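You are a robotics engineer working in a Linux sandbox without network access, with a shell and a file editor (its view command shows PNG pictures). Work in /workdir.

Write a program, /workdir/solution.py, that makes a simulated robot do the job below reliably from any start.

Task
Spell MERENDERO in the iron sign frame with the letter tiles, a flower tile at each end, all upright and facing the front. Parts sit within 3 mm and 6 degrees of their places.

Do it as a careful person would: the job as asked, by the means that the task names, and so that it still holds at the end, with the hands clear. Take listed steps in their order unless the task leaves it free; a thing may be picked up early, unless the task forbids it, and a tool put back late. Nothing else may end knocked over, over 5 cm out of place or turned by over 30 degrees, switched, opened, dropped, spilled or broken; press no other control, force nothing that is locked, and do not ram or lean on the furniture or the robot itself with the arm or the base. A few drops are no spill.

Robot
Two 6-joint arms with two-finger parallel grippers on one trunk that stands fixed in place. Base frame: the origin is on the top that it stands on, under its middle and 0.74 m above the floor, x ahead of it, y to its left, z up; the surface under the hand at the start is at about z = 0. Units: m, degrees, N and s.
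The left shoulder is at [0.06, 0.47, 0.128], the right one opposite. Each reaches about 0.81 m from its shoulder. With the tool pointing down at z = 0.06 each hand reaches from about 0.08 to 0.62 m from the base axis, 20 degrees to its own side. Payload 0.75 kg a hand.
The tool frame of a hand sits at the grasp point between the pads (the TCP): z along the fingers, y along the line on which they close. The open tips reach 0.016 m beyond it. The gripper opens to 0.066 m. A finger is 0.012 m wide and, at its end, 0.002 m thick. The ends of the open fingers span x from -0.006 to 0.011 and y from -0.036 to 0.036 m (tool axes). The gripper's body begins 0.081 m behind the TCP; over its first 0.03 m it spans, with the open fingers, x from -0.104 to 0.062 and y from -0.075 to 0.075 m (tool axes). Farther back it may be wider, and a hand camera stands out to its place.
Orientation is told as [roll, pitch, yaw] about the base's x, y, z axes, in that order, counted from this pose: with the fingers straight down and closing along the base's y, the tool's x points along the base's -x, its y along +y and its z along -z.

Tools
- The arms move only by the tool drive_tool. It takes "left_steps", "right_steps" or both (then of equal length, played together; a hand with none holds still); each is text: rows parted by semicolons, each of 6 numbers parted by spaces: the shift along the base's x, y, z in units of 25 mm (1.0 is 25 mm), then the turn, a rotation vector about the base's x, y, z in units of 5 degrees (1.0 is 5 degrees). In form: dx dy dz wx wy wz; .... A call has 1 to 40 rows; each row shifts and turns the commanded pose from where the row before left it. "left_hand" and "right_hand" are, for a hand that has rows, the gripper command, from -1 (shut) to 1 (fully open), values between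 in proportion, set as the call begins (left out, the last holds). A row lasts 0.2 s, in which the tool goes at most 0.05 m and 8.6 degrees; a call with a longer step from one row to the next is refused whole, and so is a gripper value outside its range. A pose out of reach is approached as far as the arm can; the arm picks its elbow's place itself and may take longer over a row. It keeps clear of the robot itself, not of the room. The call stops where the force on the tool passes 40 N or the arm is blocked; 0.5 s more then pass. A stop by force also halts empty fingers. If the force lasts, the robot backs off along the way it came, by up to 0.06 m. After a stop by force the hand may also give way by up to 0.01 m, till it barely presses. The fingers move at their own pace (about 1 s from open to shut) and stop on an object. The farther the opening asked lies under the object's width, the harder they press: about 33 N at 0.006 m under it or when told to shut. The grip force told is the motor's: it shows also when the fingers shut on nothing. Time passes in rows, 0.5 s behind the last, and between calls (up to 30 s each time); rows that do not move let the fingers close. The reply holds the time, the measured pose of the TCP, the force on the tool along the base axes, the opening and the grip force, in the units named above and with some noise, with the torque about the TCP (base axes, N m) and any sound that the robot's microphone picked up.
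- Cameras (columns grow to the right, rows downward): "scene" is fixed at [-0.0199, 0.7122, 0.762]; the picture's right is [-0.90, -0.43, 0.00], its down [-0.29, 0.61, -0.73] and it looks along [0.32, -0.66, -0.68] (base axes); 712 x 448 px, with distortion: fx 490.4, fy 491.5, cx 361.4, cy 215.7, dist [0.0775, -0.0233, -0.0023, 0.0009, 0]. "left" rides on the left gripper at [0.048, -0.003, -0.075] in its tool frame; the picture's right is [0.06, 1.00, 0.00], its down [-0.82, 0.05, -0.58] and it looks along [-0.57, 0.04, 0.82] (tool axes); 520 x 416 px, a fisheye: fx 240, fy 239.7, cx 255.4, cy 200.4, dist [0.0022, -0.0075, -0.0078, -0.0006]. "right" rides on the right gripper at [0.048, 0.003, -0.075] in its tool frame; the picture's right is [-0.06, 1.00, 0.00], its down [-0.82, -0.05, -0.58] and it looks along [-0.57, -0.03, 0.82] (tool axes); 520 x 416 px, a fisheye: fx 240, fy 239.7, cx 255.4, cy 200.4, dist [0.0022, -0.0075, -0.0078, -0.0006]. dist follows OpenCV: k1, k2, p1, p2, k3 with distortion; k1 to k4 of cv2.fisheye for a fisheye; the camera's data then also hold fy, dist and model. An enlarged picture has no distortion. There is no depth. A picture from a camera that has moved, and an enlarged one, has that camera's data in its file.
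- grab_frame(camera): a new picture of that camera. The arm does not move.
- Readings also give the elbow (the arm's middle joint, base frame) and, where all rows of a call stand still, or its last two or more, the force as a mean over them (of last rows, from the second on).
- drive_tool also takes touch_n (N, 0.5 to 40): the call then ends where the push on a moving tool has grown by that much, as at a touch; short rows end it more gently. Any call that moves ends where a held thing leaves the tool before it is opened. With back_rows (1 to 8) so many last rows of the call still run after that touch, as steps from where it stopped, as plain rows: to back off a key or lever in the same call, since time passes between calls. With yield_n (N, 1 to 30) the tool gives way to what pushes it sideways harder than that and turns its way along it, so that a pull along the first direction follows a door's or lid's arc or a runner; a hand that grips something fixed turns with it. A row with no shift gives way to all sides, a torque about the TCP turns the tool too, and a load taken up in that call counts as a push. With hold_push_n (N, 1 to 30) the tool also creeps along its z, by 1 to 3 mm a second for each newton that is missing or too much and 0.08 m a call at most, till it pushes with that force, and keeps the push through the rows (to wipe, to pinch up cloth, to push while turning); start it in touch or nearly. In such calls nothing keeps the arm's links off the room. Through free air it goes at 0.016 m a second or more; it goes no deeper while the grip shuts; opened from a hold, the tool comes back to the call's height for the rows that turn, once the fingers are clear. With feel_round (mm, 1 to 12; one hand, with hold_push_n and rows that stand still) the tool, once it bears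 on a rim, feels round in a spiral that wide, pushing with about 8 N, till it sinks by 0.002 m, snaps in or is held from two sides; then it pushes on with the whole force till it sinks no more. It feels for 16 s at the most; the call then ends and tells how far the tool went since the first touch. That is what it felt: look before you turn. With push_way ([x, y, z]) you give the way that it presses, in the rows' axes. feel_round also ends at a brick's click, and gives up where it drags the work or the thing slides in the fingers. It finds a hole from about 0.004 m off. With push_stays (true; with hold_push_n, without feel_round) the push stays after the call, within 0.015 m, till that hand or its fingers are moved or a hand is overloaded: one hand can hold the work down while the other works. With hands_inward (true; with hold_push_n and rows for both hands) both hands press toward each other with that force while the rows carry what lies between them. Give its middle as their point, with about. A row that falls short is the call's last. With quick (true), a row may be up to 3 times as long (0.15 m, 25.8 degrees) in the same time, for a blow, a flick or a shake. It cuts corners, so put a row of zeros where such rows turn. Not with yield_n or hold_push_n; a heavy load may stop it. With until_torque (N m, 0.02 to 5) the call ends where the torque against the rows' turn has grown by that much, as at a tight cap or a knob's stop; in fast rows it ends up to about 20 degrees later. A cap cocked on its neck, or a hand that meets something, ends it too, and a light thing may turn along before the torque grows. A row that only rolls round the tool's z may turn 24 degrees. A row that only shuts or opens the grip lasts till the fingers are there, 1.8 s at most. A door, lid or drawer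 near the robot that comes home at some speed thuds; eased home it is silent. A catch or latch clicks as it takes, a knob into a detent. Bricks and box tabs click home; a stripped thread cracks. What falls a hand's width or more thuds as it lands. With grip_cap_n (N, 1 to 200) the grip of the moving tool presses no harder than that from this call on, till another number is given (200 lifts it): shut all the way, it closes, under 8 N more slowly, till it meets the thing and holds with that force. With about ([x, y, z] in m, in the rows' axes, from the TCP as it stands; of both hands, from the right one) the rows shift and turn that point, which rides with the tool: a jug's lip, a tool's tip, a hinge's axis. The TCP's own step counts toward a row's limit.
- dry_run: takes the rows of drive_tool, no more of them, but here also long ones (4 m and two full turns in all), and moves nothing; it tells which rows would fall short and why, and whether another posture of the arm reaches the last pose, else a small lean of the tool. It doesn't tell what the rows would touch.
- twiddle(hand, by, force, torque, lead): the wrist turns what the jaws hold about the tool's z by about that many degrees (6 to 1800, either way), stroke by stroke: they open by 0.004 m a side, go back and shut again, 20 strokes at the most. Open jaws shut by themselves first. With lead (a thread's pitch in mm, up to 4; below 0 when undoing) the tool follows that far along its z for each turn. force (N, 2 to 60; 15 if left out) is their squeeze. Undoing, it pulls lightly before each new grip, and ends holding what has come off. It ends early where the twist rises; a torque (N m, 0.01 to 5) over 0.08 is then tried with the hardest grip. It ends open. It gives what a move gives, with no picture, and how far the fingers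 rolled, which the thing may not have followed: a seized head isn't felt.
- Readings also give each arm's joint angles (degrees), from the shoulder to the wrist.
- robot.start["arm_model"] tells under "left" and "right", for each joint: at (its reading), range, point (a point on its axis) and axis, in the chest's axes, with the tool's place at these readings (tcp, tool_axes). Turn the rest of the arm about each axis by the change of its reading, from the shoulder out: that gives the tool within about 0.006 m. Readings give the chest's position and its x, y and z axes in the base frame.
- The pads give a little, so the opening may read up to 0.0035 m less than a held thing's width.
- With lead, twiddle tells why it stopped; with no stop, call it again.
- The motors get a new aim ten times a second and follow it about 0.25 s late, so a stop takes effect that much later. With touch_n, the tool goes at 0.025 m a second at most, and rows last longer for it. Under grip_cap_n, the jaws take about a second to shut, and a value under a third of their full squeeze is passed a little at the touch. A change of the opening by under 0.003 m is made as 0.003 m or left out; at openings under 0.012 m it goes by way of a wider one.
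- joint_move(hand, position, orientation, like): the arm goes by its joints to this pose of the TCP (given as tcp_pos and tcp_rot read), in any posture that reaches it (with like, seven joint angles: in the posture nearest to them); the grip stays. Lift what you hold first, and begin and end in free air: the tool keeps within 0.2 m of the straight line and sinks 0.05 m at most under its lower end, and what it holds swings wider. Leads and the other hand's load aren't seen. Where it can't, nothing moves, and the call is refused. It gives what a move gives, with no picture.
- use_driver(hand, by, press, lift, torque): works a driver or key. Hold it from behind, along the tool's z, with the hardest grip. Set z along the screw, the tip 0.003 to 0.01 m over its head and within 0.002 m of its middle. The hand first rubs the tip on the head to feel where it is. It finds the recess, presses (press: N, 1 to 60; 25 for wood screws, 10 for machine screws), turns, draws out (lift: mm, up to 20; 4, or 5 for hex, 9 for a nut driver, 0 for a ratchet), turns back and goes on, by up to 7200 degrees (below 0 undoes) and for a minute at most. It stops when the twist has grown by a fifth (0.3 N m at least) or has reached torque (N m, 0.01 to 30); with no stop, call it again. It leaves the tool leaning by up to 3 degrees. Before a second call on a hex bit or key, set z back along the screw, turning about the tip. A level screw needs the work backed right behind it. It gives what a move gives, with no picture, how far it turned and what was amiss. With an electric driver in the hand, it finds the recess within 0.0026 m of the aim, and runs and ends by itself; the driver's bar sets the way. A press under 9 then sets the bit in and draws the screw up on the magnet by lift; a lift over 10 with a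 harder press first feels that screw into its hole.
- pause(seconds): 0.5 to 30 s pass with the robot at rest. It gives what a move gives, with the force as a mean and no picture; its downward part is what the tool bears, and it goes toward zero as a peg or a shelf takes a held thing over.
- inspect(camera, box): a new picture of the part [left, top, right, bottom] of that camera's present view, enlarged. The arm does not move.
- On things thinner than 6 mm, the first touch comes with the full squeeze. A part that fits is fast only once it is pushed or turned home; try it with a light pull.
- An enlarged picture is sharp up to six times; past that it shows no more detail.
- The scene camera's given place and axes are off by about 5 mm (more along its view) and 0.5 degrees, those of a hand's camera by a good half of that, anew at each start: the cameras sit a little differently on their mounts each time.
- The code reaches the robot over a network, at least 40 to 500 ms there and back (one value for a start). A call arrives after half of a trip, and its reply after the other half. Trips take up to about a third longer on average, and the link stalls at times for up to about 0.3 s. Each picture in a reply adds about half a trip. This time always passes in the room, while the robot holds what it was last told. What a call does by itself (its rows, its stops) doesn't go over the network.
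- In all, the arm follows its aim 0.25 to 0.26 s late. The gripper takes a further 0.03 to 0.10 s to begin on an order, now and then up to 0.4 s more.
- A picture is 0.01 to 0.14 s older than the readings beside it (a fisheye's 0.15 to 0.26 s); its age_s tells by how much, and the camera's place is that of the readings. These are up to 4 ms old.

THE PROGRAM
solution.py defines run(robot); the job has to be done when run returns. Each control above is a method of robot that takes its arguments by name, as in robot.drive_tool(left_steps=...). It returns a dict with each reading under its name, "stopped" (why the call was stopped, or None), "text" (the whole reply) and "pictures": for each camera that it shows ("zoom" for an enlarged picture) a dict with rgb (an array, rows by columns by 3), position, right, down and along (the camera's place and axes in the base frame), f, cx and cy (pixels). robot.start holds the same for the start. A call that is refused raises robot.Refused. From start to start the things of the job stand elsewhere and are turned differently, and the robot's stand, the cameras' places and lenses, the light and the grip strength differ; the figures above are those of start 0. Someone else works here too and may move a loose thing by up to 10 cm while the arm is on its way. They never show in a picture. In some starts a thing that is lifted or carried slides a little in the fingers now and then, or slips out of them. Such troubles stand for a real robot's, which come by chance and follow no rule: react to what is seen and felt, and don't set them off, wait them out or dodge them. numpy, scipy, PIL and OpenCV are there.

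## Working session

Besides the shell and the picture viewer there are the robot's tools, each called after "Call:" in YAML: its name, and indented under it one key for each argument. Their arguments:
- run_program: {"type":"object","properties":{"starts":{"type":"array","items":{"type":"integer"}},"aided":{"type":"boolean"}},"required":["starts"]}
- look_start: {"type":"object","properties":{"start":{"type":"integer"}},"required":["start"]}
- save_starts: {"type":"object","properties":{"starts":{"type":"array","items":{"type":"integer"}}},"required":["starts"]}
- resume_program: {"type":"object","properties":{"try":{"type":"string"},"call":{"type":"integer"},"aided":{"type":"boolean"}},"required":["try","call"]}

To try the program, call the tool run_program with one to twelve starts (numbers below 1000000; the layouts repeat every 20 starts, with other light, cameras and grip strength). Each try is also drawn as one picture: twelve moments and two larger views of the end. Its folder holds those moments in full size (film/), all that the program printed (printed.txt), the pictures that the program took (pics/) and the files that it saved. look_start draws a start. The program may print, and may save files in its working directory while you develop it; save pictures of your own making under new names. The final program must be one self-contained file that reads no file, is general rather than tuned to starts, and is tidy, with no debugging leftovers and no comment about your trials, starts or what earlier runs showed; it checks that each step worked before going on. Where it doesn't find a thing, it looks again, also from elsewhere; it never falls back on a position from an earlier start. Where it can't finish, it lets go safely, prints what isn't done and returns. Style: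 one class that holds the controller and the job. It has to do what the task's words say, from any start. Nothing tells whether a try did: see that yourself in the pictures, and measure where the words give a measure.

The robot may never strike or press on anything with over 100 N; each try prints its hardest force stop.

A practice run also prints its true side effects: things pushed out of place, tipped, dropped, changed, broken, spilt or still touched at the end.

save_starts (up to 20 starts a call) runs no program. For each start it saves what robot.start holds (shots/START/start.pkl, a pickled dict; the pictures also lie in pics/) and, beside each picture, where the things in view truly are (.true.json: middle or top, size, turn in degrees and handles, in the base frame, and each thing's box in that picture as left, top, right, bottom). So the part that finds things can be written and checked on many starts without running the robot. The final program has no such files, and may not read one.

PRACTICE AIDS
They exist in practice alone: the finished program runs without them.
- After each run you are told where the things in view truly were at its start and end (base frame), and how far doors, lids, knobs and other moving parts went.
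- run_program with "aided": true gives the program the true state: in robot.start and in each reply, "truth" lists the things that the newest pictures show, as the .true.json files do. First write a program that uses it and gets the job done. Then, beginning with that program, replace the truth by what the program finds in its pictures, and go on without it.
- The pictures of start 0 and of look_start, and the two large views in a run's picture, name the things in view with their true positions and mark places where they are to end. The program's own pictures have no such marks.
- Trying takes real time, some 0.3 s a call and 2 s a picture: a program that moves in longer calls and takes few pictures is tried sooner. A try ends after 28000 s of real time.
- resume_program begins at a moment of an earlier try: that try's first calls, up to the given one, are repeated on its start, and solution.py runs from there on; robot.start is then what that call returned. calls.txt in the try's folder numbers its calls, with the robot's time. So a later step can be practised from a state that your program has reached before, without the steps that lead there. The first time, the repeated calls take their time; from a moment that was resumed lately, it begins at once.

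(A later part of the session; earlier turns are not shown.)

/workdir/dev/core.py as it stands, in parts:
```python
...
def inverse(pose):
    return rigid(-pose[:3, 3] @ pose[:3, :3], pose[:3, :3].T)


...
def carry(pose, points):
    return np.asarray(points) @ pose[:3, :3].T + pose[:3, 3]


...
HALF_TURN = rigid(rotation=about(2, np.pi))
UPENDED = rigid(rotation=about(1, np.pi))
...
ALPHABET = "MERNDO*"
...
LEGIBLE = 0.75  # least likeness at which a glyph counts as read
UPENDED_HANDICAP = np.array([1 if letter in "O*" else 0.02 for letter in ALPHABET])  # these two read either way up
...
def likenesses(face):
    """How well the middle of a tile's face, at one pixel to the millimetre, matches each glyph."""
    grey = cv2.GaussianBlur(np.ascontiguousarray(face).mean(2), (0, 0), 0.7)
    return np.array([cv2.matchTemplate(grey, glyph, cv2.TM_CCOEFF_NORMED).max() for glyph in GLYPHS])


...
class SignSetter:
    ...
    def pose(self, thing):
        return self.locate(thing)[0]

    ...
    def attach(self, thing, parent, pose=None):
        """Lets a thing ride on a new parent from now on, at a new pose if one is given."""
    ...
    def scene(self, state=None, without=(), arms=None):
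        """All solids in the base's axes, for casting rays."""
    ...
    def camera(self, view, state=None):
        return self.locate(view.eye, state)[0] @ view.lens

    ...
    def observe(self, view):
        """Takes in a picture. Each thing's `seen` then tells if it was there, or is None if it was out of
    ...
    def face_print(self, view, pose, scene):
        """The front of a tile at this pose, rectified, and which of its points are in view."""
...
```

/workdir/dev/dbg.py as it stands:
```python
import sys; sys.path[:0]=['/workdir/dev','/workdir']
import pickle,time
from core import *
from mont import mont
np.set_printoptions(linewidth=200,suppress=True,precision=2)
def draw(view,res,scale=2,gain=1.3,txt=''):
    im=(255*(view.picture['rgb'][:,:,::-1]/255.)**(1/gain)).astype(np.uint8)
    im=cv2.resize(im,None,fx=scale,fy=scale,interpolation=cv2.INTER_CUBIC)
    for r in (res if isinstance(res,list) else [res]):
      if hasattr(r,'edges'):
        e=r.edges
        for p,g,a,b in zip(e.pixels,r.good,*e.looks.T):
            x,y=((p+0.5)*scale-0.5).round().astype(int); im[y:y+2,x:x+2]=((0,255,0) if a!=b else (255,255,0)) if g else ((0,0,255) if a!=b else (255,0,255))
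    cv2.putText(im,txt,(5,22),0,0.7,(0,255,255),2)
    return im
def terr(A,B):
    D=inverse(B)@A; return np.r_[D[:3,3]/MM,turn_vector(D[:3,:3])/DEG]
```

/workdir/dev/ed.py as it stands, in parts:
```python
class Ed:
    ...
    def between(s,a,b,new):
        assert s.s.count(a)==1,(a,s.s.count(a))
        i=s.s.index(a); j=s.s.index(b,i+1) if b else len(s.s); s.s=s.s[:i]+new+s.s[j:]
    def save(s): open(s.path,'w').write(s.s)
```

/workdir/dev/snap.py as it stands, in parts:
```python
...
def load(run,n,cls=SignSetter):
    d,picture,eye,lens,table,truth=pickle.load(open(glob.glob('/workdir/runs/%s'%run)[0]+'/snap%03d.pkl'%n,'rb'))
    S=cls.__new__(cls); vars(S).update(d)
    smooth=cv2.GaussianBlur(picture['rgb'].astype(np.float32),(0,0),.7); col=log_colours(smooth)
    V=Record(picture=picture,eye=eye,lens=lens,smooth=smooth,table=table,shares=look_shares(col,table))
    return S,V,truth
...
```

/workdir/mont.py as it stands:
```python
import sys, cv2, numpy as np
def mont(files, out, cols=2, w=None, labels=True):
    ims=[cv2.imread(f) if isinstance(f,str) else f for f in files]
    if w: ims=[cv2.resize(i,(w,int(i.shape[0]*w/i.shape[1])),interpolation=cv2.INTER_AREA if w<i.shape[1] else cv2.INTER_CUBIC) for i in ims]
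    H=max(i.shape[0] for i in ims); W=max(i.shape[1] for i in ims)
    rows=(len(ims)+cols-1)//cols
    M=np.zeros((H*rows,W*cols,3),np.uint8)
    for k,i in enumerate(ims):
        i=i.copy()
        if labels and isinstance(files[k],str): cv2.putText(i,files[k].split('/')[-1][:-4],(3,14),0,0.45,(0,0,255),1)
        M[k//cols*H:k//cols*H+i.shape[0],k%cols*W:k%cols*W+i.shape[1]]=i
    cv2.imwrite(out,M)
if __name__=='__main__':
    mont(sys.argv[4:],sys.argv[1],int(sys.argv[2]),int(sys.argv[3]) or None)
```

```bash
cd /workdir && sed -n 1330,1750p dev/core.py; cat solution.py; cat dev/devrun.py; cat dev/snap.py dev/ed.py dev/redo.py
```

```text
            self.attach(tile, tile.parent, pose)
            tile.scores = scores

    def read_tiles(self):
        """Looks at the racks from close by, from more sides if need be, till the sign's tiles are known."""
        for attempt in range(8):
            for rack in self.racks:
                unread = [tile for tile in self.tiles if tile.parent is rack and tile.scores.max() < LEGIBLE]
                if unread and not self.letters():
                    poses = np.array([self.pose(tile) for tile in unread])
                    fronts = -poses[:, :3, 1]
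                    front = fronts[np.argmax(fronts @ fronts.sum(0))] * (1 if attempt % 4 < 3 else -1)
                    view = self.view_tiles(unread, [front, -0.4 * front], attempt // 2)
                    for tile in unread:
                        self.read(view, tile)
        if not self.letters():
            raise Setback("not all tiles could be read")
        needed = self.letters()
        self.tiles = [tile for tile in self.tiles if tile.scores.max() > LEGIBLE]
        for tile, letter in needed:
            tile.letter = letter
        self.tiles_read = True

    def view_tiles(self, tiles, normals, attempt):
        """A close view of some tiles from along one of the normals; each attempt is from another place."""
        points = np.vstack([carry(self.pose(tile), CORNERS) for tile in tiles])
        options = list(islice(self.viewpoints(points.mean(0), normals), 1 + 7 * attempt))
        if not options:
            raise Setback("there is no place from which to look at a tile")
        self.travel(*options[-1], FULL_OPENING)
        self.look(options[-1][0])
        return self.look(options[-1][0], points)

    def identify(self, tile):
        """Reads a tile that was found astray, unless it lies on its face."""
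        if self.pose(tile)[2, 2] < 0:
            self.attach(tile, tile.parent, self.pose(tile) @ UPENDED)
        missing = Counter(SIGN) - Counter(other.letter for other in self.tiles)
        for attempt in range(3):
            front = -self.pose(tile)[:3, 1]
            self.read(self.view_tiles([tile], [front, -0.4 * front], attempt), tile)
            self.note('identify', tile.seen, round(tile.match, 2), round(tile.ends, 2), tile.scores, self.pose(tile)[2, :3])
            if tile.scores.max() > LEGIBLE and ALPHABET[tile.scores.argmax()] in missing:
                tile.letter = ALPHABET[tile.scores.argmax()]
            if tile.confirmed and (tile.letter or self.pose(tile)[2, 1] > 0.3):
                return

    def letters(self):
        """Pairs of a tile and its letter that make up the sign; none if some are missing."""
        scores = np.array([[tile.scores[ALPHABET.index(letter)] for letter in SIGN] for tile in self.tiles])
        rows, columns = linear_sum_assignment(-scores)
        pairs = [(self.tiles[row], SIGN[column]) for row, column in zip(rows, columns)]
        sure = all(tile.scores.max() > LEGIBLE and ALPHABET[tile.scores.argmax()] == letter for tile, letter in pairs)
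        return pairs if sure and len(pairs) == len(SIGN) else []

    # ------------------------------------------------------------ planning

    def hold_cost(self, arm, grasp, pose, boxes, lift, opening):
        """How awkward it is to hold a tile at this pose and to lift it so far; infinite if impossible."""
        tool = pose @ grasp.tool
        if tool[2, 2] > -0.45 or abs(tool[2, 1]) > 0.6:
            return np.inf
        strain = self.strain(arm, tool)
        strain = max(strain, self.strain(arm, raised(tool, lift))) if strain < np.inf else strain
        if strain < np.inf:
            points, room = hand_points(opening)
            if (gaps(boxes, carry(tool, points)) > room + 0.5 * MM).all():
                return grasp.cost + strain
        return np.inf

    def holds(self, choices, pose, boxes):
        """For each choice of arm and grasp, the cost of taking up or putting down a tile at this pose."""
        return np.array([self.hold_cost(arm, grasp, pose, boxes, 0.03, grasp.opening) for arm, grasp in choices])

    def slot_holds(self, choices, slot, boxes):
        """For each choice, the cost of setting a tile in a slot, and at which lift it is let go."""
        costs, lifts, frame = np.full(len(choices), np.inf), np.zeros(len(choices)), self.pose(self.frame)
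        for k, (arm, grasp) in enumerate(choices):
            for lifts[k] in np.array([1, 8, 15, 22]) * MM:
                pose = frame @ seat(slot, lifts[k])
                costs[k] = self.hold_cost(arm, grasp, pose, boxes, HOVER - lifts[k], grasp.width + AJAR) + lifts[k] / 0.01
                if costs[k] < np.inf:
                    break
        return costs, lifts

    def free_spots(self, boxes):
        """A few places on the table that are clear and that both arms reach."""
        cells = TABLE_GRID[::3, ::3].reshape(-1, 3)
        span = np.max([np.linalg.norm((cells - arm.shoulder)[:, :2], axis=1) for arm in self.arms], axis=0)
        room = gaps([part[:-1] for part in boxes], cells + (0, 0, 0.01))
        merit = np.minimum(room, 0.09) - 0.6 * np.maximum(span - 0.52, 0) - 0.02 * span - (room < 0.04) - (cells[:, 0] < 0.1)
        spots = []
        for _ in range(3):
            spots.append(cells[merit.argmax()])
            merit[np.linalg.norm(cells - spots[-1], axis=1) < 0.1] = -np.inf
        return spots

    def rests(self, boxes, tips):
        """Poses on the table for a tile that is tipped by one of these angles, each with its cost."""
        return [(rigid(spot + (0, 0, TILE[1 if tip else 2] / 2), about(2, yaw * DEG) @ about(0, tip * DEG)), RELAY + rank / 2)
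                for rank, spot in enumerate(self.free_spots(boxes)) for tip in tips for yaw in range(0, 360, 30)]

    def plan(self, tile):
        """A tile's next move: the arm, the grasp, and a rest on the way, or None for its slot.

        A tile that has not been read is first stood up. Gives None where there is no way.
        """
        boxes = self.boxes(without=tile)
        choices = [(arm, grasp) for arm in self.arms for grasp in GRASPS]
        fresh = len(choices)
        holders = [(arm, self.present_grasp(arm)) for arm in self.arms if arm.held is tile]
        here = np.r_[np.full(fresh, np.inf), 0] if holders else self.holds(choices, self.pose(tile), boxes)
        here += 0.5 * self.failures * self.random.random(len(here))
        choices += holders
        direct = self.slot_holds(choices, tile.slot if tile.letter else self.free_slots()[0], boxes)[0]
        costs, goals, rests = direct + (0 if tile.letter else np.inf), [None] * len(choices), []
        for stage, tips in enumerate(([0], [90, -90], [], [])):
            if min(here + costs) < RELAY + 18 * stage ** 0.5 or np.inf in (min(here), min(direct)):
                break
            rests += [(pose, penalty, self.holds(choices, pose, boxes)) for pose, penalty in self.rests(boxes, tips)]
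            onward = np.minimum(costs, direct)[:fresh]
            for pose, penalty, holds in rests:
                totals = holds + penalty + min(holds[:fresh] + onward) + (0 if tile.letter else 20 * abs(pose[2, 1]))
                for k in np.flatnonzero(totals < costs):
                    costs[k], goals[k] = totals[k], pose
        best = np.argmin(here + costs)
        return (*choices[best], goals[best]) if here[best] + costs[best] < np.inf else None

    def present_grasp(self, arm):
        tool = inverse(self.pose(arm.held)) @ self.pose(arm.tool)
        return Record(**{**vars(arm.grasp), "tool": tool, "cost": 0})

    def free_slots(self):
        return sorted(set(range(len(SIGN))) - {tile.slot for tile in self.tiles if tile.parent is self.frame})

    def schedule(self):
        """Shares out the free slots among like tiles. Gives the tiles in the order in which to set them:
        a held one, those that are out of their racks, then those that need most reach."""
        tiles, slots = [tile for tile in self.tiles if tile.letter and tile.parent is not self.frame], self.free_slots()
        choices, boxes = [(arm, grasp) for arm in self.arms for grasp in GRASPS], self.boxes()
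        theres = [self.slot_holds(choices, slot, boxes)[0] for slot in slots]
        costs, spans = np.full((len(tiles), len(slots)), 1e6), np.zeros((len(tiles), len(slots)))
        for row, tile in enumerate(tiles):
            here = self.holds(choices, self.pose(tile), self.boxes(without=tile))
            for column, (slot, there) in enumerate(zip(slots, theres)):
                if SIGN[slot] == tile.letter:
                    direct, relayed = min(here + there), min(min(here) + min(there) + RELAY, 100)
                    arm = choices[np.argmin(here + there if direct < relayed else there)][0]
                    costs[row, column] = min(direct, relayed)
                    spans[row, column] = np.linalg.norm(carry(self.pose(self.frame), seat(slot)[:3, 3]) - arm.shoulder)
        pairs = sorted(zip(*linear_sum_assignment(costs)), key=lambda pair: -spans[pair])
        for row, column in pairs:
            tiles[row].slot = slots[column]
        return sorted([tiles[row] for row, _ in pairs], key=lambda tile: ["hand", None, "rack"].index(tile.parent and tile.parent.kind))

    # ------------------------------------------------------------ handling tiles

    def pick(self, arm, tile, grasp):
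        tool = self.pose(tile) @ grasp.tool
        way_out = unit((0, 0, 1) - tool[2, 1] * tool[:3, 1])
        self.travel(arm, rigid(0.045 * way_out) @ tool, grasp.opening)
        self.look(arm)
        if not tile.seen:
            raise Setback("a tile is not where it was")
        self.straight(arm, self.pose(tile) @ grasp.tool)
        self.look(arm)
        self.settle(arm, self.pose(tile) @ grasp.tool, PINCH, 2 * MM)
        self.grip(arm, 0)
        if abs(arm.width - grasp.width + MM) > 3.5 * MM:
            self.grip(arm, grasp.opening)
            raise Setback("the fingers missed a tile")
        held = inverse(self.pose(arm.tool)) @ self.pose(tile)
        closing = grasp.tool[:3, 1]
        held[:3, :3] = turn(np.cross(held[:3, :3] @ closing, (0, 1, 0))) @ held[:3, :3]
        held[1, 3] = 0
        self.attach(tile, arm.tool, self.pose(arm.tool) @ held)
        squeezed = np.abs(closing)
        self.loosen(tile, spread(0.5, 0.8), np.r_[1 - squeezed, squeezed])
        arm.held, arm.grasp = tile, grasp
        self.straight(arm, rigid(0.025 * way_out) @ self.pose(arm.tool), free=False)

    def carrying(self, arm, pose):
        """The tool's pose that puts the held tile at this pose."""
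        return pose @ inverse(self.pose(arm.held)) @ self.pose(arm.tool)

    def doubt_load(self, arm, shift, angle):
        """Allows for the held tile's having slid between the fingers."""
        squeezed = np.abs(arm.grasp.tool[:3, 1])
        pinch = carry(self.present_grasp(arm).tool, PINCH)
        self.loosen(arm.held, spread(shift * (1 - squeezed) + 0.1, angle * squeezed + 0.2), pivot=pinch)

    def post_witness(self, arm, goal):
        """Sets the other hand to watch the held tile, on its way to a goal, from the side that its
        own hand cannot see. Gives that arm, or None if only the scene camera is left for it."""
        witness, pose = arm.other, self.pose(arm.held)
        points = np.vstack([carry(place, CORNERS) for place in (pose, goal)])
        side = self.pose(arm.tool)[:3, 1] * np.copysign(1, -self.pose(arm.tool)[:3, 1] @ pose[:3, 1])
        scene, options = self.scene(without=[arm.held], arms=[arm]), []
        for _, viewpoint in islice(self.viewpoints(points.mean(0), [side, -0.75 * side], (33, 50), (24, 32, 42),
                                                   (0.3, 0.42, 0.55, 0.7), [witness]), 60):
            origin = (viewpoint @ witness.eye.base)[:3, 3]
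            depths, bodies, _ = cast_rays(scene, origin, unit(points - origin))
            if (depths > np.linalg.norm(points - origin, axis=1) - 0.05).mean() > 0.9:
                plain = np.isin(scene.looks[bodies], (TABLE, BASE, DARK)).mean()
                options.append((0.012 * len(options) - plain, viewpoint))
        for _, viewpoint in sorted(options, key=lambda entry: entry[0]):
            if self.passes(witness, self.flight(witness, viewpoint)):
                origin = (viewpoint @ witness.eye.base)[:3, 3]
                self.note('witness', np.linalg.norm(origin - points.mean(0)).round(2), unit(origin - points.mean(0)) @ pose[:3, :3])
                self.fly(witness, viewpoint, FULL_OPENING)
                self.look(witness)
                return witness
        self.note('no witness')
        self.park(witness)
        return None

    def surroundings(self, tile):
        return carry(self.pose(tile), block((-0.05, 0.05), (-0.01, 0.01), (-0.1, 0.05)))

    def check_load(self, arm, witness):
        """Measures how the held tile lies between the fingers, in which it may have slid down."""
        tile, slides = arm.held, np.array([0, 7, 14, 21, -7]) * MM
        view = self.take_picture(witness, self.surroundings(tile))
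        self.doubt_load(arm, 2.5, 5)
        start = self.pose(tile)
        self.best_pose(view, tile, [raised(self.pose(tile), -slide) for slide in slides], 2 * np.abs(slides))
        self.observe(view)
        self.note('load', tile.seen, round(tile.match, 2), round(tile.ends, 2), 'slid', (inverse(start) @ self.pose(tile))[:3, 3] / MM, turn_vector((inverse(start) @ self.pose(tile))[:3, :3])[1:2] / DEG)
        if not tile.seen:
            raise Setback("the held tile was not seen")

    def let_go(self, arm, opening):
        arm.held = None
        self.grip(arm, opening)
        self.straight(arm, raised(self.pose(arm.tool), 0.05))

    def lower(self, arm, pose):
        """Lowers the held tile onto the table and lets it go."""
        tile = arm.held
        self.straight(arm, self.carrying(arm, raised(pose, 0.008)))
        self.settle(arm, self.carrying(arm, raised(pose, 0.008)), PINCH, 4 * MM)
        self.straight(arm, self.carrying(arm, raised(pose, -2.5 * MM)), speed=0.03, free=False)
        self.note('down', (self.pose(tile)[:3, 3] - pose[:3, 3]) / MM, turn_vector(pose[:3, :3].T @ self.pose(tile)[:3, :3]) / DEG)
        self.attach(tile, None, rigid(np.r_[self.pose(tile)[:2, 3], pose[2, 3]], pose[:3, :3]))
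        self.loosen(tile, on_table(pose), 0.0)
        self.let_go(arm, arm.grasp.opening)

    def put_down(self, arm, pose):
        """Rests the held tile on the table."""
        tile = arm.held
        self.travel(arm, self.carrying(arm, raised(pose, 0.04)))
        self.look(arm)
        witness = self.post_witness(arm, pose)
        self.check_load(arm, witness)
        self.lower(arm, pose)
        self.look(witness, self.surroundings(tile))
        self.note('stood', tile.seen, round(tile.match, 2), round(tile.ends, 2))
        if not tile.seen:
            raise Setback("a tile did not stay where it was rested")

    def unload(self, arm):
        """Sets the held tile down on a free spot, without the help of the other arm."""
        boxes, choice = self.boxes(without=arm.held), [(arm, self.present_grasp(arm))]
        pose, _ = min(self.rests(boxes, (0, 90, -90)), key=lambda rest: rest[1] + self.holds(choice, rest[0], boxes)[0])
        self.travel(arm, self.carrying(arm, raised(pose, 0.04)))
        self.lower(arm, pose)

    def check_frame(self):
        if self.frame.seen is False:
            raise Setback("the frame is not where it was")

    def take_as_seated(self, tile, slot, doubts=IN_SLOT):
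        tile.slot = slot
        self.attach(tile, self.frame, self.pose(self.frame) @ seat(slot))
        self.loosen(tile, doubts, 0.0)

    def over_slot(self, arm, lift):
        """The tool's pose that holds its tile so far above its seat."""
        forward = LEAD_IN * np.clip((lift - ENTERED - 2 * MM) / (4 * MM), 0, 1)
        return self.carrying(arm, self.pose(self.frame) @ rigid((0, -forward, 0)) @ seat(arm.held.slot, lift))

    def foot_offset(self, tile):
        """Where a tile's foot is, from where it should end, in the frame's axes."""
        return carry(inverse(self.pose(self.frame) @ seat(tile.slot)) @ self.pose(tile), FOOT) - FOOT

    def sink(self, arm, *lifts):
        """Lowers the held tile gently through these lifts; gives the lift that it has reached."""
        self.straight(arm, *[self.over_slot(arm, lift) for lift in lifts], speed=0.025, free=False)
        self.note('sink', round(lifts[-1] / MM), self.foot_offset(arm.held) / MM)
        return self.foot_offset(arm.held)[2]

    def enter_slot(self, arm, witness):
        """One try at bringing the held tile's foot into the slot's mouth; tells if it went in."""
        tile = arm.held
        above = max(self.foot_offset(tile)[2] - 0.02, HOVER + 8 * MM)
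        self.straight(arm, self.over_slot(arm, above), self.over_slot(arm, HOVER))
        self.check_load(arm, witness)
        self.look(arm, self.surroundings(tile))
        self.note('hover', self.foot_offset(tile) / MM, round(self.frame.match, 2))
        self.check_frame()
        for _ in range(2):
            if np.linalg.norm(self.foot_offset(tile)[:2] + (0, LEAD_IN)) > 2.5 * MM:
                self.straight(arm, self.over_slot(arm, HOVER))
                self.note('again', self.foot_offset(tile) / MM)
        return (self.sink(arm, HOVER - 3 * MM, ENTERED + 6 * MM, ENTERED + 2 * MM, ENTERED - 3 * MM) < ENTERED
                or self.sink(arm, ENTERED - 6 * MM) < ENTERED)

    def insert(self, arm):
        """Sets the held tile in its slot, unless it has slid so far that it needs a new grasp."""
        tile = arm.held
        self.travel(arm, self.over_slot(arm, 0.1))
        self.loosen(self.frame, spread((1, 1, 0), (0, 0, 0.2)))
        self.look(arm)
        self.note('frame', self.frame.seen, round(self.frame.match, 2), round(self.frame.ends, 2))
        self.check_frame()
        witness = self.post_witness(arm, self.pose(self.frame) @ seat(tile.slot, HOVER))
        self.note('frame', self.frame.seen, round(self.frame.match, 2), round(self.frame.ends, 2))
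        self.check_frame()
        self.check_load(arm, witness)
        for _ in range(6):
            (cost,), (release,) = self.slot_holds([(arm, self.present_grasp(arm))], tile.slot, self.boxes(without=tile))
            if cost == np.inf:
                return
            if self.enter_slot(arm, witness):
                break
        else:
            raise Setback("a tile does not enter its slot")
        lift, before = self.foot_offset(tile)[2], np.inf
        while release + 4 * MM < lift < before - 3 * MM:
            lift, before = self.sink(arm, max(release, lift - 15 * MM)), lift
        self.take_as_seated(tile, tile.slot, IN_SLOT + spread((0, 0, 2), 0))
        self.let_go(arm, arm.grasp.width + AJAR)
        self.look(witness, self.surroundings(tile))
        self.note('seated', tile.seen, round(tile.match, 2), round(tile.ends, 2), self.foot_offset(tile) / MM)
        height = self.foot_offset(tile)[2]
        self.take_as_seated(tile, tile.slot)
        if not tile.confirmed or height > 2.5 * MM:
            raise Setback("a tile was not seen to sit in its slot")
        self.failures = 0

    def note(self, *words):
        pass

    # ------------------------------------------------------------ the job

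    def survey(self):
        """Finds the things; later, makes sure of where they are and finds those that have gone astray."""
        views = self.overview()
        if not self.tiles_read and not self.find_racks(views):
            raise Setback("the racks were not found")
        if not self.find_frame(views):
            raise Setback("the frame was not found")
        if not self.tiles_read:
            self.read_tiles()
            return
        for arm in self.arms:
            if arm.held and self.failures > 1:
                self.unload(arm)
        self.check_tiles()
        if len(self.tiles) < len(SIGN):
            for spot in self.white_spots(self.overview()):
                if len(self.tiles) < len(SIGN):
                    self.find_stray(spot)

    def move_tile(self, tile):
        """Takes a tile one step toward its slot; tells if there was a way to do so."""
        move = self.plan(tile)
        if move is None:
            return False
        arm, grasp, rest = move
        self.note('MOVE', tile.letter, tile.slot, arm.name, [k for k, g in enumerate(GRASPS) if g is grasp], rest is None)
        if arm.other.held:
            self.unload(arm.other)
        if arm.held is None:
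            self.pick(arm, tile, grasp)
        if rest is None:
            self.insert(arm)
        else:
            self.put_down(arm, rest)
        return True

    def set_tiles(self):
        for tile in self.tiles:
            if tile.letter is None and self.move_tile(tile):
                self.identify(tile)
        for tile in self.schedule():
            for _ in range(6):
                if tile.parent is self.frame or not self.move_tile(tile):
                    break
        if self.free_slots():
            raise Setback("some tiles were not found, or could not be brought to their slots")

    def finish(self):
        """Sets down what is still held and draws the hands clear."""
        for arm in self.arms * 2:
            try:
                if arm.held:
                    self.unload(arm)
                self.park(arm)
            except (Setback, self.robot.Refused) as setback:
                print(f"While clearing up, {setback}.")

    def run(self):
        """Works till a fresh look finds the sign complete, or till too many setbacks come in a row."""
        done = False
        for _ in range(25):
            try:
                self.survey()
                done = not self.free_slots()
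                if not done:
                    self.set_tiles()
            except (Setback, self.robot.Refused) as setback:
                print(f"Setback: {setback}.")
                self.failures += 1
            if done or self.failures > 6:
                break
        self.finish()
        missing = ", ".join(f"{SIGN[slot]} in slot {slot + 1}" for slot in self.free_slots())
        print("The sign is complete." if done else f"Not done: {missing or 'the last check of the sign'}.")
import sys; sys.path.insert(0,'/workdir/dev')
from devrun import *
def run(robot):
    R=Rec(robot); S=Dbg(R); out=sys.stdout; sys.stdout=open('notes.txt','w',buffering=1)
    try: S.run()
    except Exception as e: traceback.print_exc(file=sys.stdout); print(repr(e),file=out)
    finally: R.save(); sys.stdout=out
    print(''.join(l for l in open('notes.txt') if l.startswith(('Setback','The sign','Not done','While'))))
import sys; sys.path[:0]=['/workdir/dev','/workdir']
from dbg import *
import core, traceback, copy
class Rec:
    def __init__(s,robot): s.r=robot; s.start=robot.start; s.Refused=robot.Refused; s.log=[('start',{},robot.start)]; s.truth=robot.start.get('truth')
    def __getattr__(s,name):
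        def f(**k):
            r=getattr(s.r,name)(**k); s.log.append((name,k,r)); s.truth=r.get('truth',s.truth); return r
        return f
    def save(s): pickle.dump(s.log,open('log.pkl','wb'))
class Dbg(SignSetter):
    n=0
    def fit(s,view,group):
        s.res=super().fit(view,group); s.res.group=group; return s.res
    def observe(s,view):
        d={k:v for k,v in vars(s).items() if k not in('robot','res')}
        pickle.dump((d,view.picture,view.eye,view.lens,view.table,getattr(s.robot,'truth',None)),open('snap%03d.pkl'%s.n,'wb'))
        super().observe(view); r=s.res
        txt='%d c%d '%(s.n,len(s.robot.log)-1)+' '.join('%s%.1f'%(t.kind[0],f) for t,f,c in zip(r.group,r.found,r.counts) if c>=10)+' X'*sum(t.seen is False for t in s.things())
        cv2.imwrite('ov%03d.jpg'%s.n,draw(view,r,txt=txt)); s.n+=1
        return view
    def note(s,*w):
        print('c%d/%d'%(len(s.robot.log)-1,s.n-1),*w,s.truthinfo() if w[0] in('hover','seated','stood','identify') else '')
    def truthinfo(s):
        T=s.robot.truth
        if not T or not hasattr(s,'cur'): return ''
        p=s.pose(s.cur)[:3,3]; ts=[t for t in T if 'tile' in t['name']]
        if not ts: return ''
        t=min(ts,key=lambda t:np.linalg.norm(t['centre']-p))
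        f=[x for x in T if 'frame' in x['name']]
        rel=''
        if f:
            F=rigid(list(f[0]['centre'][:2])+[0],about(2,f[0]['yaw']*DEG)); E=inverse(s.pose(s.frame))@s.pose(s.cur)
            rel='rel %s esttilt %s'%((carry(inverse(F),t['centre'])-E[:3,3])/MM,np.degrees(E[:2,2]))
        return 'TRUE-est %s tilt %s %s'%((t['centre']-p)@s.pose(s.frame)[:3,:3]/MM,t['tilt'],rel)
    def plan(s,tile):
        s.cur=tile; t=time.time(); r=super().plan(tile); print('plan %.1fs'%(time.time()-t)); return r
    def identify(s,tile):
        s.cur=tile; super().identify(tile)
    def drive(s,arm,rows,opening=None):
        try: super().drive(arm,rows,opening)
        except Setback: print('STOP',s.robot.log[-1][2]['text']); raise
from dbg import *
import devrun, glob
def load(run,n,cls=SignSetter):
    d,picture,eye,lens,table,truth=pickle.load(open(glob.glob('/workdir/runs/%s'%run)[0]+'/snap%03d.pkl'%n,'rb'))
    S=cls.__new__(cls); vars(S).update(d)
    smooth=cv2.GaussianBlur(picture['rgb'].astype(np.float32),(0,0),.7); col=log_colours(smooth)
    V=Record(picture=picture,eye=eye,lens=lens,smooth=smooth,table=table,shares=look_shares(col,table))
    return S,V,truth
def held(S): return [a for a in S.arms if a.held]
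class Ed:
    def __init__(s,path='/workdir/dev/core.py'): s.path=path; s.s=open(path).read()
    def rep(s,a,b):
        assert s.s.count(a)==1,(a,s.s.count(a)); s.s=s.s.replace(a,b)
    def between(s,a,b,new):
        assert s.s.count(a)==1,(a,s.s.count(a))
        i=s.s.index(a); j=s.s.index(b,i+1) if b else len(s.s); s.s=s.s[:i]+new+s.s[j:]
    def save(s): open(s.path,'w').write(s.s)
from snap import *
def redo(run,n,scale=2):
    S,V,T=load(run,n); g=S.things(); r=S.fit(V,g)
    txt='%s %d '%(run,n)+' '.join('%s%.1f'%(t.kind[0],f) for t,f,c in zip(g,r.found,r.counts) if c>=10)
    im=draw(V,r,txt=txt)
    if hasattr(r,'edges'):
        for p,ok in zip(r.edges.pixels,r.good): cv2.circle(im,tuple(((p+.5)*2-.5).round().astype(int)),2,(0,255,0) if ok else (0,0,255),-1)
    return im
if __name__=='__main__':
    fs=[]
    for k,a in enumerate(sys.argv[2:]):
        run,n=a.split(':'); cv2.imwrite('/tmp/r%d.png'%k,redo(run,int(n))); fs.append('/tmp/r%d.png'%k)
    import subprocess; c=int(sys.argv[1]); subprocess.run(['python3','/workdir/mont.py','/workdir/pics/a.png',str(c),str(1920//c)]+fs)
```

```bash
cd /workdir && ls runs | tail -8; head -60 runs/013_start1/notes.txt; cat runs/013_start1/printed.txt | head -40; df -h /workdir | tail -1
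```

```text
012_start8
012_start9
013_start1
013_start10
013_start11
013_start12
013_start2
013_start6
c12/2 margin 183.0 
plan 6.7s
c28/12 MOVE * 0 right [60] False 
c41/15 witness 0.3 [-0.86 -0.41  0.31] 
c45/16 trials [0.94 1.09] 
c45/17 load True 0.95 1.0 slid [-0.59  0.58  0.35] [0.2] 
c47/17 down [-0.16  0.95  0.45] [ 0.29 -0.21  0.11] 
c51/18 stood True 0.95 1.0 TRUE-est [ 6.25 -0.21  0.01] tilt 90 rel [-0.26 -0.18  0.18] esttilt [-52.88  22.05]
plan 3.8s
c51/18 MOVE * 0 left [55] True 
c64/21 frame None 0.0 1.0 
c64/21 witness 0.3 [0.86 0.31 0.4 ] 
c67/22 frame True 0.83 1.0 
c68/22 trials [1.17] 
c68/23 load True 0.99 0.94 slid [ 0.43 -0.1  -0.06] [-0.26] 
c71/23 trials [1.19] 
c71/24 load True 1.0 1.0 slid [-1.18  0.25 -0.25] [0.59] 
c72/25 hover [ 2.11 -1.6  50.86] 1.0 TRUE-est [ 6.1   0.27 -0.12] tilt 180 rel [ 0.9   0.18 -0.36] esttilt [0.22 0.09]
c73/25 sink 34 [ 0.    0.13 33.88] 
c74/25 sink 19 [ 0.34  0.55 17.81] 
c75/25 sink 3 [0.1  0.23 1.99] 
c79/26 seated True 0.97 1.0 [-0.02 -0.27  0.01] TRUE-est [4.55 0.26 0.73] tilt 180 rel [-0.71  0.14  0.49] esttilt [0.27 0.41]
plan 3.1s
c79/26 MOVE M 1 left [22] True 
c91/29 frame True 0.84 1.0 
c91/29 witness 0.55 [0.46 0.79 0.41] 
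c94/30 frame True 0.78 1.0 
c95/30 trials [1.19] 
c95/31 load True 0.99 1.0 slid [-0.32 -0.72  0.31] [0.01] 
c98/31 trials [1.19] 
c98/32 load True 0.99 1.0 slid [0.42 0.79 0.56] [0.13] 
c99/33 hover [-0.02 -1.14 49.43] 0.78 TRUE-est [6.89 1.72 0.26] tilt 0 rel [1.35 0.44 0.08] esttilt [-0.16  0.21]
c100/33 sink 34 [-0.09 -0.12 32.69] 
c101/33 sink 18 [ 0.12 -0.08 17.77] 
c105/34 seated True 1.0 1.0 [ 0.01 -0.05 -0.04] TRUE-est [5.79 1.13 0.73] tilt 0 rel [ 0.27 -0.22  0.54] esttilt [0.03 0.12]
plan 0.1s
c105/34 MOVE N 5 right [36] True 
c118/37 frame True 0.87 1.0 
c118/37 witness 0.42 [-0.29 -0.86  0.41] 
c121/38 frame True 0.76 1.0 
c122/38 trials [1.05] 
c122/39 load True 0.9 0.85 slid [-2.03  0.38  0.26] [-0.] 
c125/39 trials [1.05] 
c125/40 load True 0.83 1.0 slid [-1.79 -0.68  0.42] [-0.48] 
c126/41 hover [-0.03  0.48 44.85] 0.98 TRUE-est [ 6.94  0.42 -0.3 ] tilt 1 rel [ 1.32 -1.02 -0.35] esttilt [-0.56  0.25]
c127/41 sink 34 [-0.65  0.22 37.66] 
c128/41 sink 31 [-0.71 -0.45 37.53] 
c131/41 trials [1.18] 
c131/42 load True 0.98 1.0 slid [-0.67  0.11  0.65] [-0.29] 
c132/43 hover [ 0.78  0.88 47.95] 0.95 TRUE-est [ 6.18  0.64 -0.41] tilt 1 rel [ 0.5  -0.83 -0.45] esttilt [-0.54 -0.65]
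c133/43 sink 34 [ 0.75  1.28 29.19] 
c134/43 sink 14 [ 0.66  1.44 13.94] 
c135/43 sink 1 [ 0.81  1.03 -0.06] 
c139/44 seated True 0.93 0.99 [-0.39  0.52  0.06] TRUE-est [6.33 1.22 0.48] tilt 0 rel [ 0.54 -0.17  0.44] esttilt [-0.23 -0.54]
plan 3.9s
c139/44 MOVE E 2 left [37] True 
c152/47 frame True 0.74 1.0 
c152/47 witness 0.42 [0.59 0.69 0.41] 
c155/48 frame True 0.82 0.92 
c156/48 trials [1.17] 
The sign is complete.

/dev/vda        252G  5.8G   76G   8% /
```

```bash
cd /workdir && cat > dev/t24.py <<'EOF'
from snap import *
import pickle
log=pickle.load(open('/workdir/runs/%s/log.pkl'%sys.argv[1],'rb'))
T0=log[0][2]['truth']
for t in T0: print({k:(np.round(v,3) if not isinstance(v,(str,list,dict)) else v) for k,v in t.items() if k in('name','centre','yaw','tilt')})
for name,k,r in log[::-1]:
    if r.get('truth') and len(r['truth'])>10:
        print('END');
        for t in r['truth']: print({k:(np.round(v,3) if not isinstance(v,(str,list,dict)) else v) for k,v in t.items() if k in('name','centre','yaw','tilt')})
        break
EOF
cd dev && python3 t24.py 013_start1
```

```text
{'name': 'iron sign frame', 'centre': [0.418, 0.033, 0.036], 'yaw': np.float64(-158.0), 'tilt': np.int64(0)}
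{'name': 'flower tile', 'centre': [0.24, -0.275, 0.042], 'yaw': np.float64(90.0), 'tilt': np.int64(0)}
{'name': 'letter tile', 'centre': [0.34, 0.363, 0.042], 'yaw': np.float64(90.0), 'tilt': np.int64(0)}
{'name': 'letter tile', 'centre': [0.34, -0.223, 0.042], 'yaw': np.float64(90.0), 'tilt': np.int64(0)}
{'name': 'letter tile', 'centre': [0.24, -0.327, 0.042], 'yaw': np.float64(90.0), 'tilt': np.int64(0)}
{'name': 'letter tile', 'centre': [0.24, 0.415, 0.042], 'yaw': np.float64(90.0), 'tilt': np.int64(0)}
{'name': 'letter tile', 'centre': [0.34, -0.327, 0.042], 'yaw': np.float64(90.0), 'tilt': np.int64(0)}
{'name': 'letter tile', 'centre': [0.34, 0.467, 0.042], 'yaw': np.float64(90.0), 'tilt': np.int64(0)}
{'name': 'letter tile', 'centre': [0.34, 0.415, 0.042], 'yaw': np.float64(90.0), 'tilt': np.int64(0)}
{'name': 'letter tile', 'centre': [0.24, 0.363, 0.042], 'yaw': np.float64(90.0), 'tilt': np.int64(0)}
{'name': 'letter tile', 'centre': [0.34, -0.275, 0.042], 'yaw': np.float64(90.0), 'tilt': np.int64(0)}
{'name': 'flower tile', 'centre': [0.24, -0.223, 0.042], 'yaw': np.float64(90.0), 'tilt': np.int64(0)}
END
{'name': 'iron sign frame', 'centre': [0.418, 0.033, 0.036], 'yaw': np.float64(-158.0), 'tilt': np.int64(0)}
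{'name': 'flower tile', 'centre': [0.604, 0.108, 0.066], 'yaw': np.float64(22.0), 'tilt': np.int64(180)}
{'name': 'letter tile', 'centre': [0.566, 0.093, 0.066], 'yaw': np.float64(-158.0), 'tilt': np.int64(0)}
{'name': 'letter tile', 'centre': [0.344, 0.003, 0.066], 'yaw': np.float64(-157.0), 'tilt': np.int64(0)}
{'name': 'letter tile', 'centre': [0.306, -0.012, 0.066], 'yaw': np.float64(-157.0), 'tilt': np.int64(0)}
{'name': 'letter tile', 'centre': [0.529, 0.078, 0.066], 'yaw': np.float64(-158.0), 'tilt': np.int64(0)}
{'name': 'letter tile', 'centre': [0.418, 0.033, 0.066], 'yaw': np.float64(-157.0), 'tilt': np.int64(0)}
{'name': 'letter tile', 'centre': [0.381, 0.018, 0.066], 'yaw': np.float64(-157.0), 'tilt': np.int64(0)}
{'name': 'letter tile', 'centre': [0.455, 0.048, 0.066], 'yaw': np.float64(-158.0), 'tilt': np.int64(0)}
{'name': 'letter tile', 'centre': [0.492, 0.063, 0.066], 'yaw': np.float64(-158.0), 'tilt': np.int64(0)}
{'name': 'letter tile', 'centre': [0.269, -0.028, 0.066], 'yaw': np.float64(22.0), 'tilt': np.int64(180)}
{'name': 'flower tile', 'centre': [0.233, -0.042, 0.066], 'yaw': np.float64(-157.0), 'tilt': np.int64(0)}
```

```bash
cd /workdir/dev && cat > t25.py <<'EOF'
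from snap import *
for n in range(3,20):
    S,V,T=load(sys.argv[1],n)
    print(n,[ (ALPHABET[t.scores.argmax()] if t.scores.max()>0 else '-', round(float(t.scores.max()),2), int(round(S.pose(t)[2,2])), int(round(S.pose(t)[2,1]))) for t in S.tiles])
EOF
python3 t25.py 013_start1
```

```text
3 [('-', 0.0, 1, 0), ('-', 0.0, 1, 0), ('-', 0.0, 1, 0), ('-', 0.0, 1, 0), ('-', 0.0, 1, 0), ('-', 0.0, 1, 0), ('-', 0.0, 1, 0), ('-', 0.0, 1, 0), ('-', 0.0, 1, 0), ('-', 0.0, 1, 0), ('-', 0.0, 1, 0), ('-', 0.0, 1, 0)]
4 [('-', 0.0, 1, 0), ('-', 0.0, 1, 0), ('-', 0.0, 1, 0), ('-', 0.0, 1, 0), ('-', 0.0, 1, 0), ('-', 0.0, 1, 0), ('-', 0.0, 1, 0), ('-', 0.0, 1, 0), ('-', 0.0, 1, 0), ('-', 0.0, 1, 0), ('-', 0.0, 1, 0), ('-', 0.0, 1, 0)]
5 [('-', 0.0, 1, 0), ('-', 0.0, 1, 0), ('-', 0.0, 1, 0), ('-', 0.0, 1, 0), ('-', 0.0, 1, 0), ('-', 0.0, 1, 0), ('-', 0.0, 1, 0), ('-', 0.0, 1, 0), ('-', 0.0, 1, 0), ('-', 0.0, 1, 0), ('-', 0.0, 1, 0), ('-', 0.0, 1, 0)]
6 [('-', 0.0, 1, 0), ('-', 0.0, 1, 0), ('-', 0.0, 1, 0), ('-', 0.0, 1, 0), ('-', 0.0, 1, 0), ('-', 0.0, 1, 0), ('-', 0.0, 1, 0), ('-', 0.0, 1, 0), ('-', 0.0, 1, 0), ('-', 0.0, 1, 0), ('-', 0.0, 1, 0), ('-', 0.0, 1, 0)]
7 [('-', 0.0, 1, 0), ('-', 0.0, -1, 0), ('-', 0.0, 1, 0), ('-', 0.0, 1, 0), ('-', 0.0, -1, 0), ('-', 0.0, -1, 0), ('-', 0.0, 1, 0), ('-', 0.0, 1, 0), ('-', 0.0, 1, 0), ('-', 0.0, 1, 0), ('-', 0.0, 1, 0), ('-', 0.0, 1, 0)]
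8 [('-', 0.0, 1, 0), ('-', 0.0, -1, 0), ('-', 0.0, 1, 0), ('-', 0.0, 1, 0), ('-', 0.0, -1, 0), ('-', 0.0, -1, 0), ('-', 0.0, 1, 0), ('-', 0.0, 1, 0), ('-', 0.0, 1, 0), ('-', 0.0, 1, 0), ('-', 0.0, 1, 0), ('-', 0.0, 1, 0)]
9 [('-', 0.0, 1, 0), ('-', 0.0, -1, 0), ('-', 0.0, 1, 0), ('-', 0.0, 1, 0), ('-', 0.0, -1, 0), ('-', 0.0, -1, 0), ('-', 0.0, 1, 0), ('-', 0.0, 1, 0), ('-', 0.0, -1, 0), ('-', 0.0, -1, 0), ('-', 0.0, 1, 0), ('-', 0.0, -1, 0)]
10 [('-', 0.0, 1, 0), ('-', 0.0, -1, 0), ('-', 0.0, 1, 0), ('-', 0.0, 1, 0), ('-', 0.0, -1, 0), ('-', 0.0, -1, 0), ('-', 0.0, 1, 0), ('-', 0.0, 1, 0), ('-', 0.0, -1, 0), ('-', 0.0, -1, 0), ('-', 0.0, 1, 0), ('-', 0.0, -1, 0)]
11 [('*', 0.87, 1, 0), ('*', 0.88, -1, 0), ('R', 0.93, 1, 0), ('E', 0.93, 1, 0), ('O', 0.94, -1, 0), ('N', 0.93, 1, 0), ('-', 0.0, 1, 0), ('-', 0.0, 1, 0), ('-', 0.0, -1, 0), ('-', 0.0, -1, 0), ('-', 0.0, 1, 0), ('-', 0.0, -1, 0)]
12 [('*', 0.87, 1, 0), ('*', 0.88, -1, 0), ('R', 0.93, 1, 0), ('E', 0.93, 1, 0), ('O', 0.94, -1, 0), ('N', 0.93, 1, 0), ('-', 0.0, 1, 0), ('-', 0.0, 1, 0), ('-', 0.0, -1, 0), ('-', 0.0, -1, 0), ('-', 0.0, 1, 0), ('-', 0.0, -1, 0)]
13 [('*', 0.87, 1, 0), ('*', 0.88, -1, 0), ('R', 0.93, 1, 0), ('E', 0.93, 1, 0), ('O', 0.94, -1, 0), ('N', 0.93, 1, 0), ('E', 0.91, 1, 0), ('R', 0.92, 1, 0), ('D', 0.93, 1, 0), ('E', 0.93, 1, 0), ('M', 0.92, 1, 0)]
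14 [('*', 0.87, 1, 0), ('*', 0.88, -1, 0), ('R', 0.93, 1, 0), ('E', 0.93, 1, 0), ('O', 0.94, -1, 0), ('N', 0.93, 1, 0), ('E', 0.91, 1, 0), ('R', 0.92, 1, 0), ('D', 0.93, 1, 0), ('E', 0.93, 1, 0), ('M', 0.92, 1, 0)]
15 [('*', 0.87, 1, 0), ('*', 0.88, 0, -1), ('R', 0.93, 1, 0), ('E', 0.93, 1, 0), ('O', 0.94, -1, 0), ('N', 0.93, 1, 0), ('E', 0.91, 1, 0), ('R', 0.92, 1, 0), ('D', 0.93, 1, 0), ('E', 0.93, 1, 0), ('M', 0.92, 1, 0)]
16 [('*', 0.87, 1, 0), ('*', 0.88, 0, -1), ('R', 0.93, 1, 0), ('E', 0.93, 1, 0), ('O', 0.94, -1, 0), ('N', 0.93, 1, 0), ('E', 0.91, 1, 0), ('R', 0.92, 1, 0), ('D', 0.93, 1, 0), ('E', 0.93, 1, 0), ('M', 0.92, 1, 0)]
17 [('*', 0.87, 1, 0), ('*', 0.88, 0, -1), ('R', 0.93, 1, 0), ('E', 0.93, 1, 0), ('O', 0.94, -1, 0), ('N', 0.93, 1, 0), ('E', 0.91, 1, 0), ('R', 0.92, 1, 0), ('D', 0.93, 1, 0), ('E', 0.93, 1, 0), ('M', 0.92, 1, 0)]
18 [('*', 0.87, 1, 0), ('*', 0.88, 0, -1), ('R', 0.93, 1, 0), ('E', 0.93, 1, 0), ('O', 0.94, -1, 0), ('N', 0.93, 1, 0), ('E', 0.91, 1, 0), ('R', 0.92, 1, 0), ('D', 0.93, 1, 0), ('E', 0.93, 1, 0), ('M', 0.92, 1, 0)]
19 [('*', 0.87, 1, 0), ('*', 0.88, 0, -1), ('R', 0.93, 1, 0), ('E', 0.93, 1, 0), ('O', 0.94, -1, 0), ('N', 0.93, 1, 0), ('E', 0.91, 1, 0), ('R', 0.92, 1, 0), ('D', 0.93, 1, 0), ('E', 0.93, 1, 0), ('M', 0.92, 1, 0)]
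```

```bash
cd /workdir/dev && cat > e6.py <<'EOF'
from ed import Ed
e=Ed()
e.between('''        scores, upended = likenesses(face)''','''    def read_tiles''','''        if np.log(face.mean(2) + 8).std() < 0.1:
            self.attach(tile, tile.parent, pose @ HALF_TURN)
            return
        scores, upended = likenesses(face), likenesses(face[::-1, ::-1]) - UPENDED_HANDICAP
        if upended.max() > scores.max():
            scores, pose = upended, pose @ UPENDED
        if scores.max() > max(LEGIBLE, tile.scores.max()):
            self.attach(tile, tile.parent, pose)
            tile.scores = scores

''')
e.save()
EOF
python3 e6.py
cat > t26.py <<'EOF'
from snap import *
import collections, os
st=collections.defaultdict(list)
for run in sorted(os.listdir('/workdir/runs')):
    if run[:3] not in ('011','012','013'): continue
    for n in range(5,30):
        try: S,V,T=load(run,n)
        except Exception as e: break
        if S.tiles_read: break
        if V.picture.get('model')=='fisheye': continue
        S.observe(V); sc=S.scene()
        for t in S.tiles:
            pose=S.pose(t)
            if pose[2,2]<0: pose=pose@UPENDED
            if carry(inverse(pose),S.camera(V)[:3,3])[1]>0: pose=pose@HALF_TURN
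            face,clear,sharp=S.face_print(V,pose,sc)
            if not t.seen or clear.mean()<.97 or sharp<.6: continue
            a,b=likenesses(face),likenesses(face[::-1,::-1]); sd=np.log(face.mean(2)+8).std()
            key=ALPHABET[a.argmax()] if a.max()>.7 else ('blank' if sd<.1 else 'other')
            st[key].append((a.max(),np.sort(a)[-2],b[:5].max(),sd))
            if key=='other': print(run,n,a.round(2),b.round(2),sd)
for k,v in st.items():
    v=np.array(v); print(k,len(v),'best min %.2f'%v[:,0].min(),'margin second %.2f'%(v[:,0]-v[:,1]).min(),'margin upended min %.3f med %.3f'%((v[:,0]-v[:,2]).min(),np.median(v[:,0]-v[:,2])),'sd %.2f..%.2f'%(v[:,3].min(),v[:,3].max()))
EOF
python3 t26.py; head -12 ../runs/013_start2/notes.txt; cat ../runs/013_start2/calls.txt | head -60 | cut -c1-100
```

```text
c12/2 margin 146.5 
Setback: not all tiles could be read.
c58/25 margin inf 
plan 0.1s
c74/35 MOVE M 1 right [36] True 
c86/38 frame True 0.78 1.0 
c86/38 witness 0.42 [-0.78 -0.47  0.41] 
c89/39 frame True 0.86 1.0 
c90/39 trials [1.09] 
c90/40 load True 0.98 1.0 slid [-0.94  0.47  0.44] [-1.42] 
c93/40 trials [1.18] 
c93/41 load True 0.96 0.96 slid [-0.62  1.51 -0.59] [-0.46] 
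1 0.9 s joint_move
2 2.5 s drive_tool
3 3.6 s joint_move
4 6.2 s drive_tool
5 7.6 s pause
6 7.9 s grab_frame
7 8.5 s grab_frame
8 9.0 s grab_frame
9 15.7 s drive_tool
10 17.0 s pause
11 17.3 s grab_frame
12 17.8 s inspect
13 21.8 s drive_tool
14 23.1 s pause
15 23.5 s grab_frame
16 24.2 s inspect
17 27.0 s drive_tool
18 28.5 s pause
19 28.8 s grab_frame
20 29.6 s inspect
21 31.4 s drive_tool
22 32.8 s pause
23 33.1 s grab_frame
24 34.0 s inspect
25 36.1 s drive_tool
26 37.5 s pause
27 37.8 s grab_frame
28 38.6 s inspect
29 43.9 s drive_tool
30 45.2 s pause
31 45.6 s grab_frame
32 46.4 s inspect
33 51.1 s drive_tool
34 52.5 s pause
35 52.9 s grab_frame
36 53.6 s inspect
37 55.2 s drive_tool
38 56.6 s pause
39 56.9 s grab_frame
40 57.6 s inspect
41 61.0 s drive_tool
42 62.3 s pause
43 62.6 s grab_frame
44 63.3 s inspect
45 70.9 s drive_tool
46 72.2 s pause
47 72.5 s grab_frame
48 73.3 s inspect
49 76.0 s drive_tool
50 81.9 s drive_tool
51 83.2 s pause
52 83.6 s grab_frame
53 84.2 s grab_frame
54 84.7 s grab_frame
55 92.6 s drive_tool
56 94.0 s pause
57 94.3 s grab_frame
58 94.8 s inspect
59 98.2 s drive_tool
60 99.5 s pauseTraceback (most recent call last):
  File "/workdir/dev/t26.py", line 9, in <module>
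    if S.tiles_read: break
       ^^^^^^^^^^^^
AttributeError: 'SignSetter' object has no attribute 'tiles_read'
```

```bash
cd /workdir/dev && sed -i "s/if S.tiles_read: break/if any(t.letter for t in S.tiles): break/" t26.py && python3 t26.py; cd ../runs/013_start2; python3 /workdir/mont.py /workdir/pics/a.png 6 320 ov00[3-9].jpg ov01?.jpg ov02[0-3].jpg
```

```text
blank 83 best min -0.17 margin second 0.00 margin upended min -0.454 med -0.084 sd 0.02..0.08
E 71 best min 0.84 margin second 0.28 margin upended min 0.304 med 0.381 sd 0.22..0.38
R 46 best min 0.88 margin second 0.23 margin upended min 0.122 med 0.152 sd 0.21..0.29
D 25 best min 0.88 margin second 0.11 margin upended min 0.170 med 0.193 sd 0.25..0.35
* 36 best min 0.81 margin second 0.29 margin upended min 0.263 med 0.322 sd 0.22..0.27
O 18 best min 0.93 margin second 0.18 margin upended min 0.149 med 0.156 sd 0.25..0.33
N 18 best min 0.90 margin second 0.34 margin upended min 0.070 med 0.100 sd 0.24..0.32
M 17 best min 0.91 margin second 0.35 margin upended min 0.280 med 0.301 sd 0.21..0.31
```

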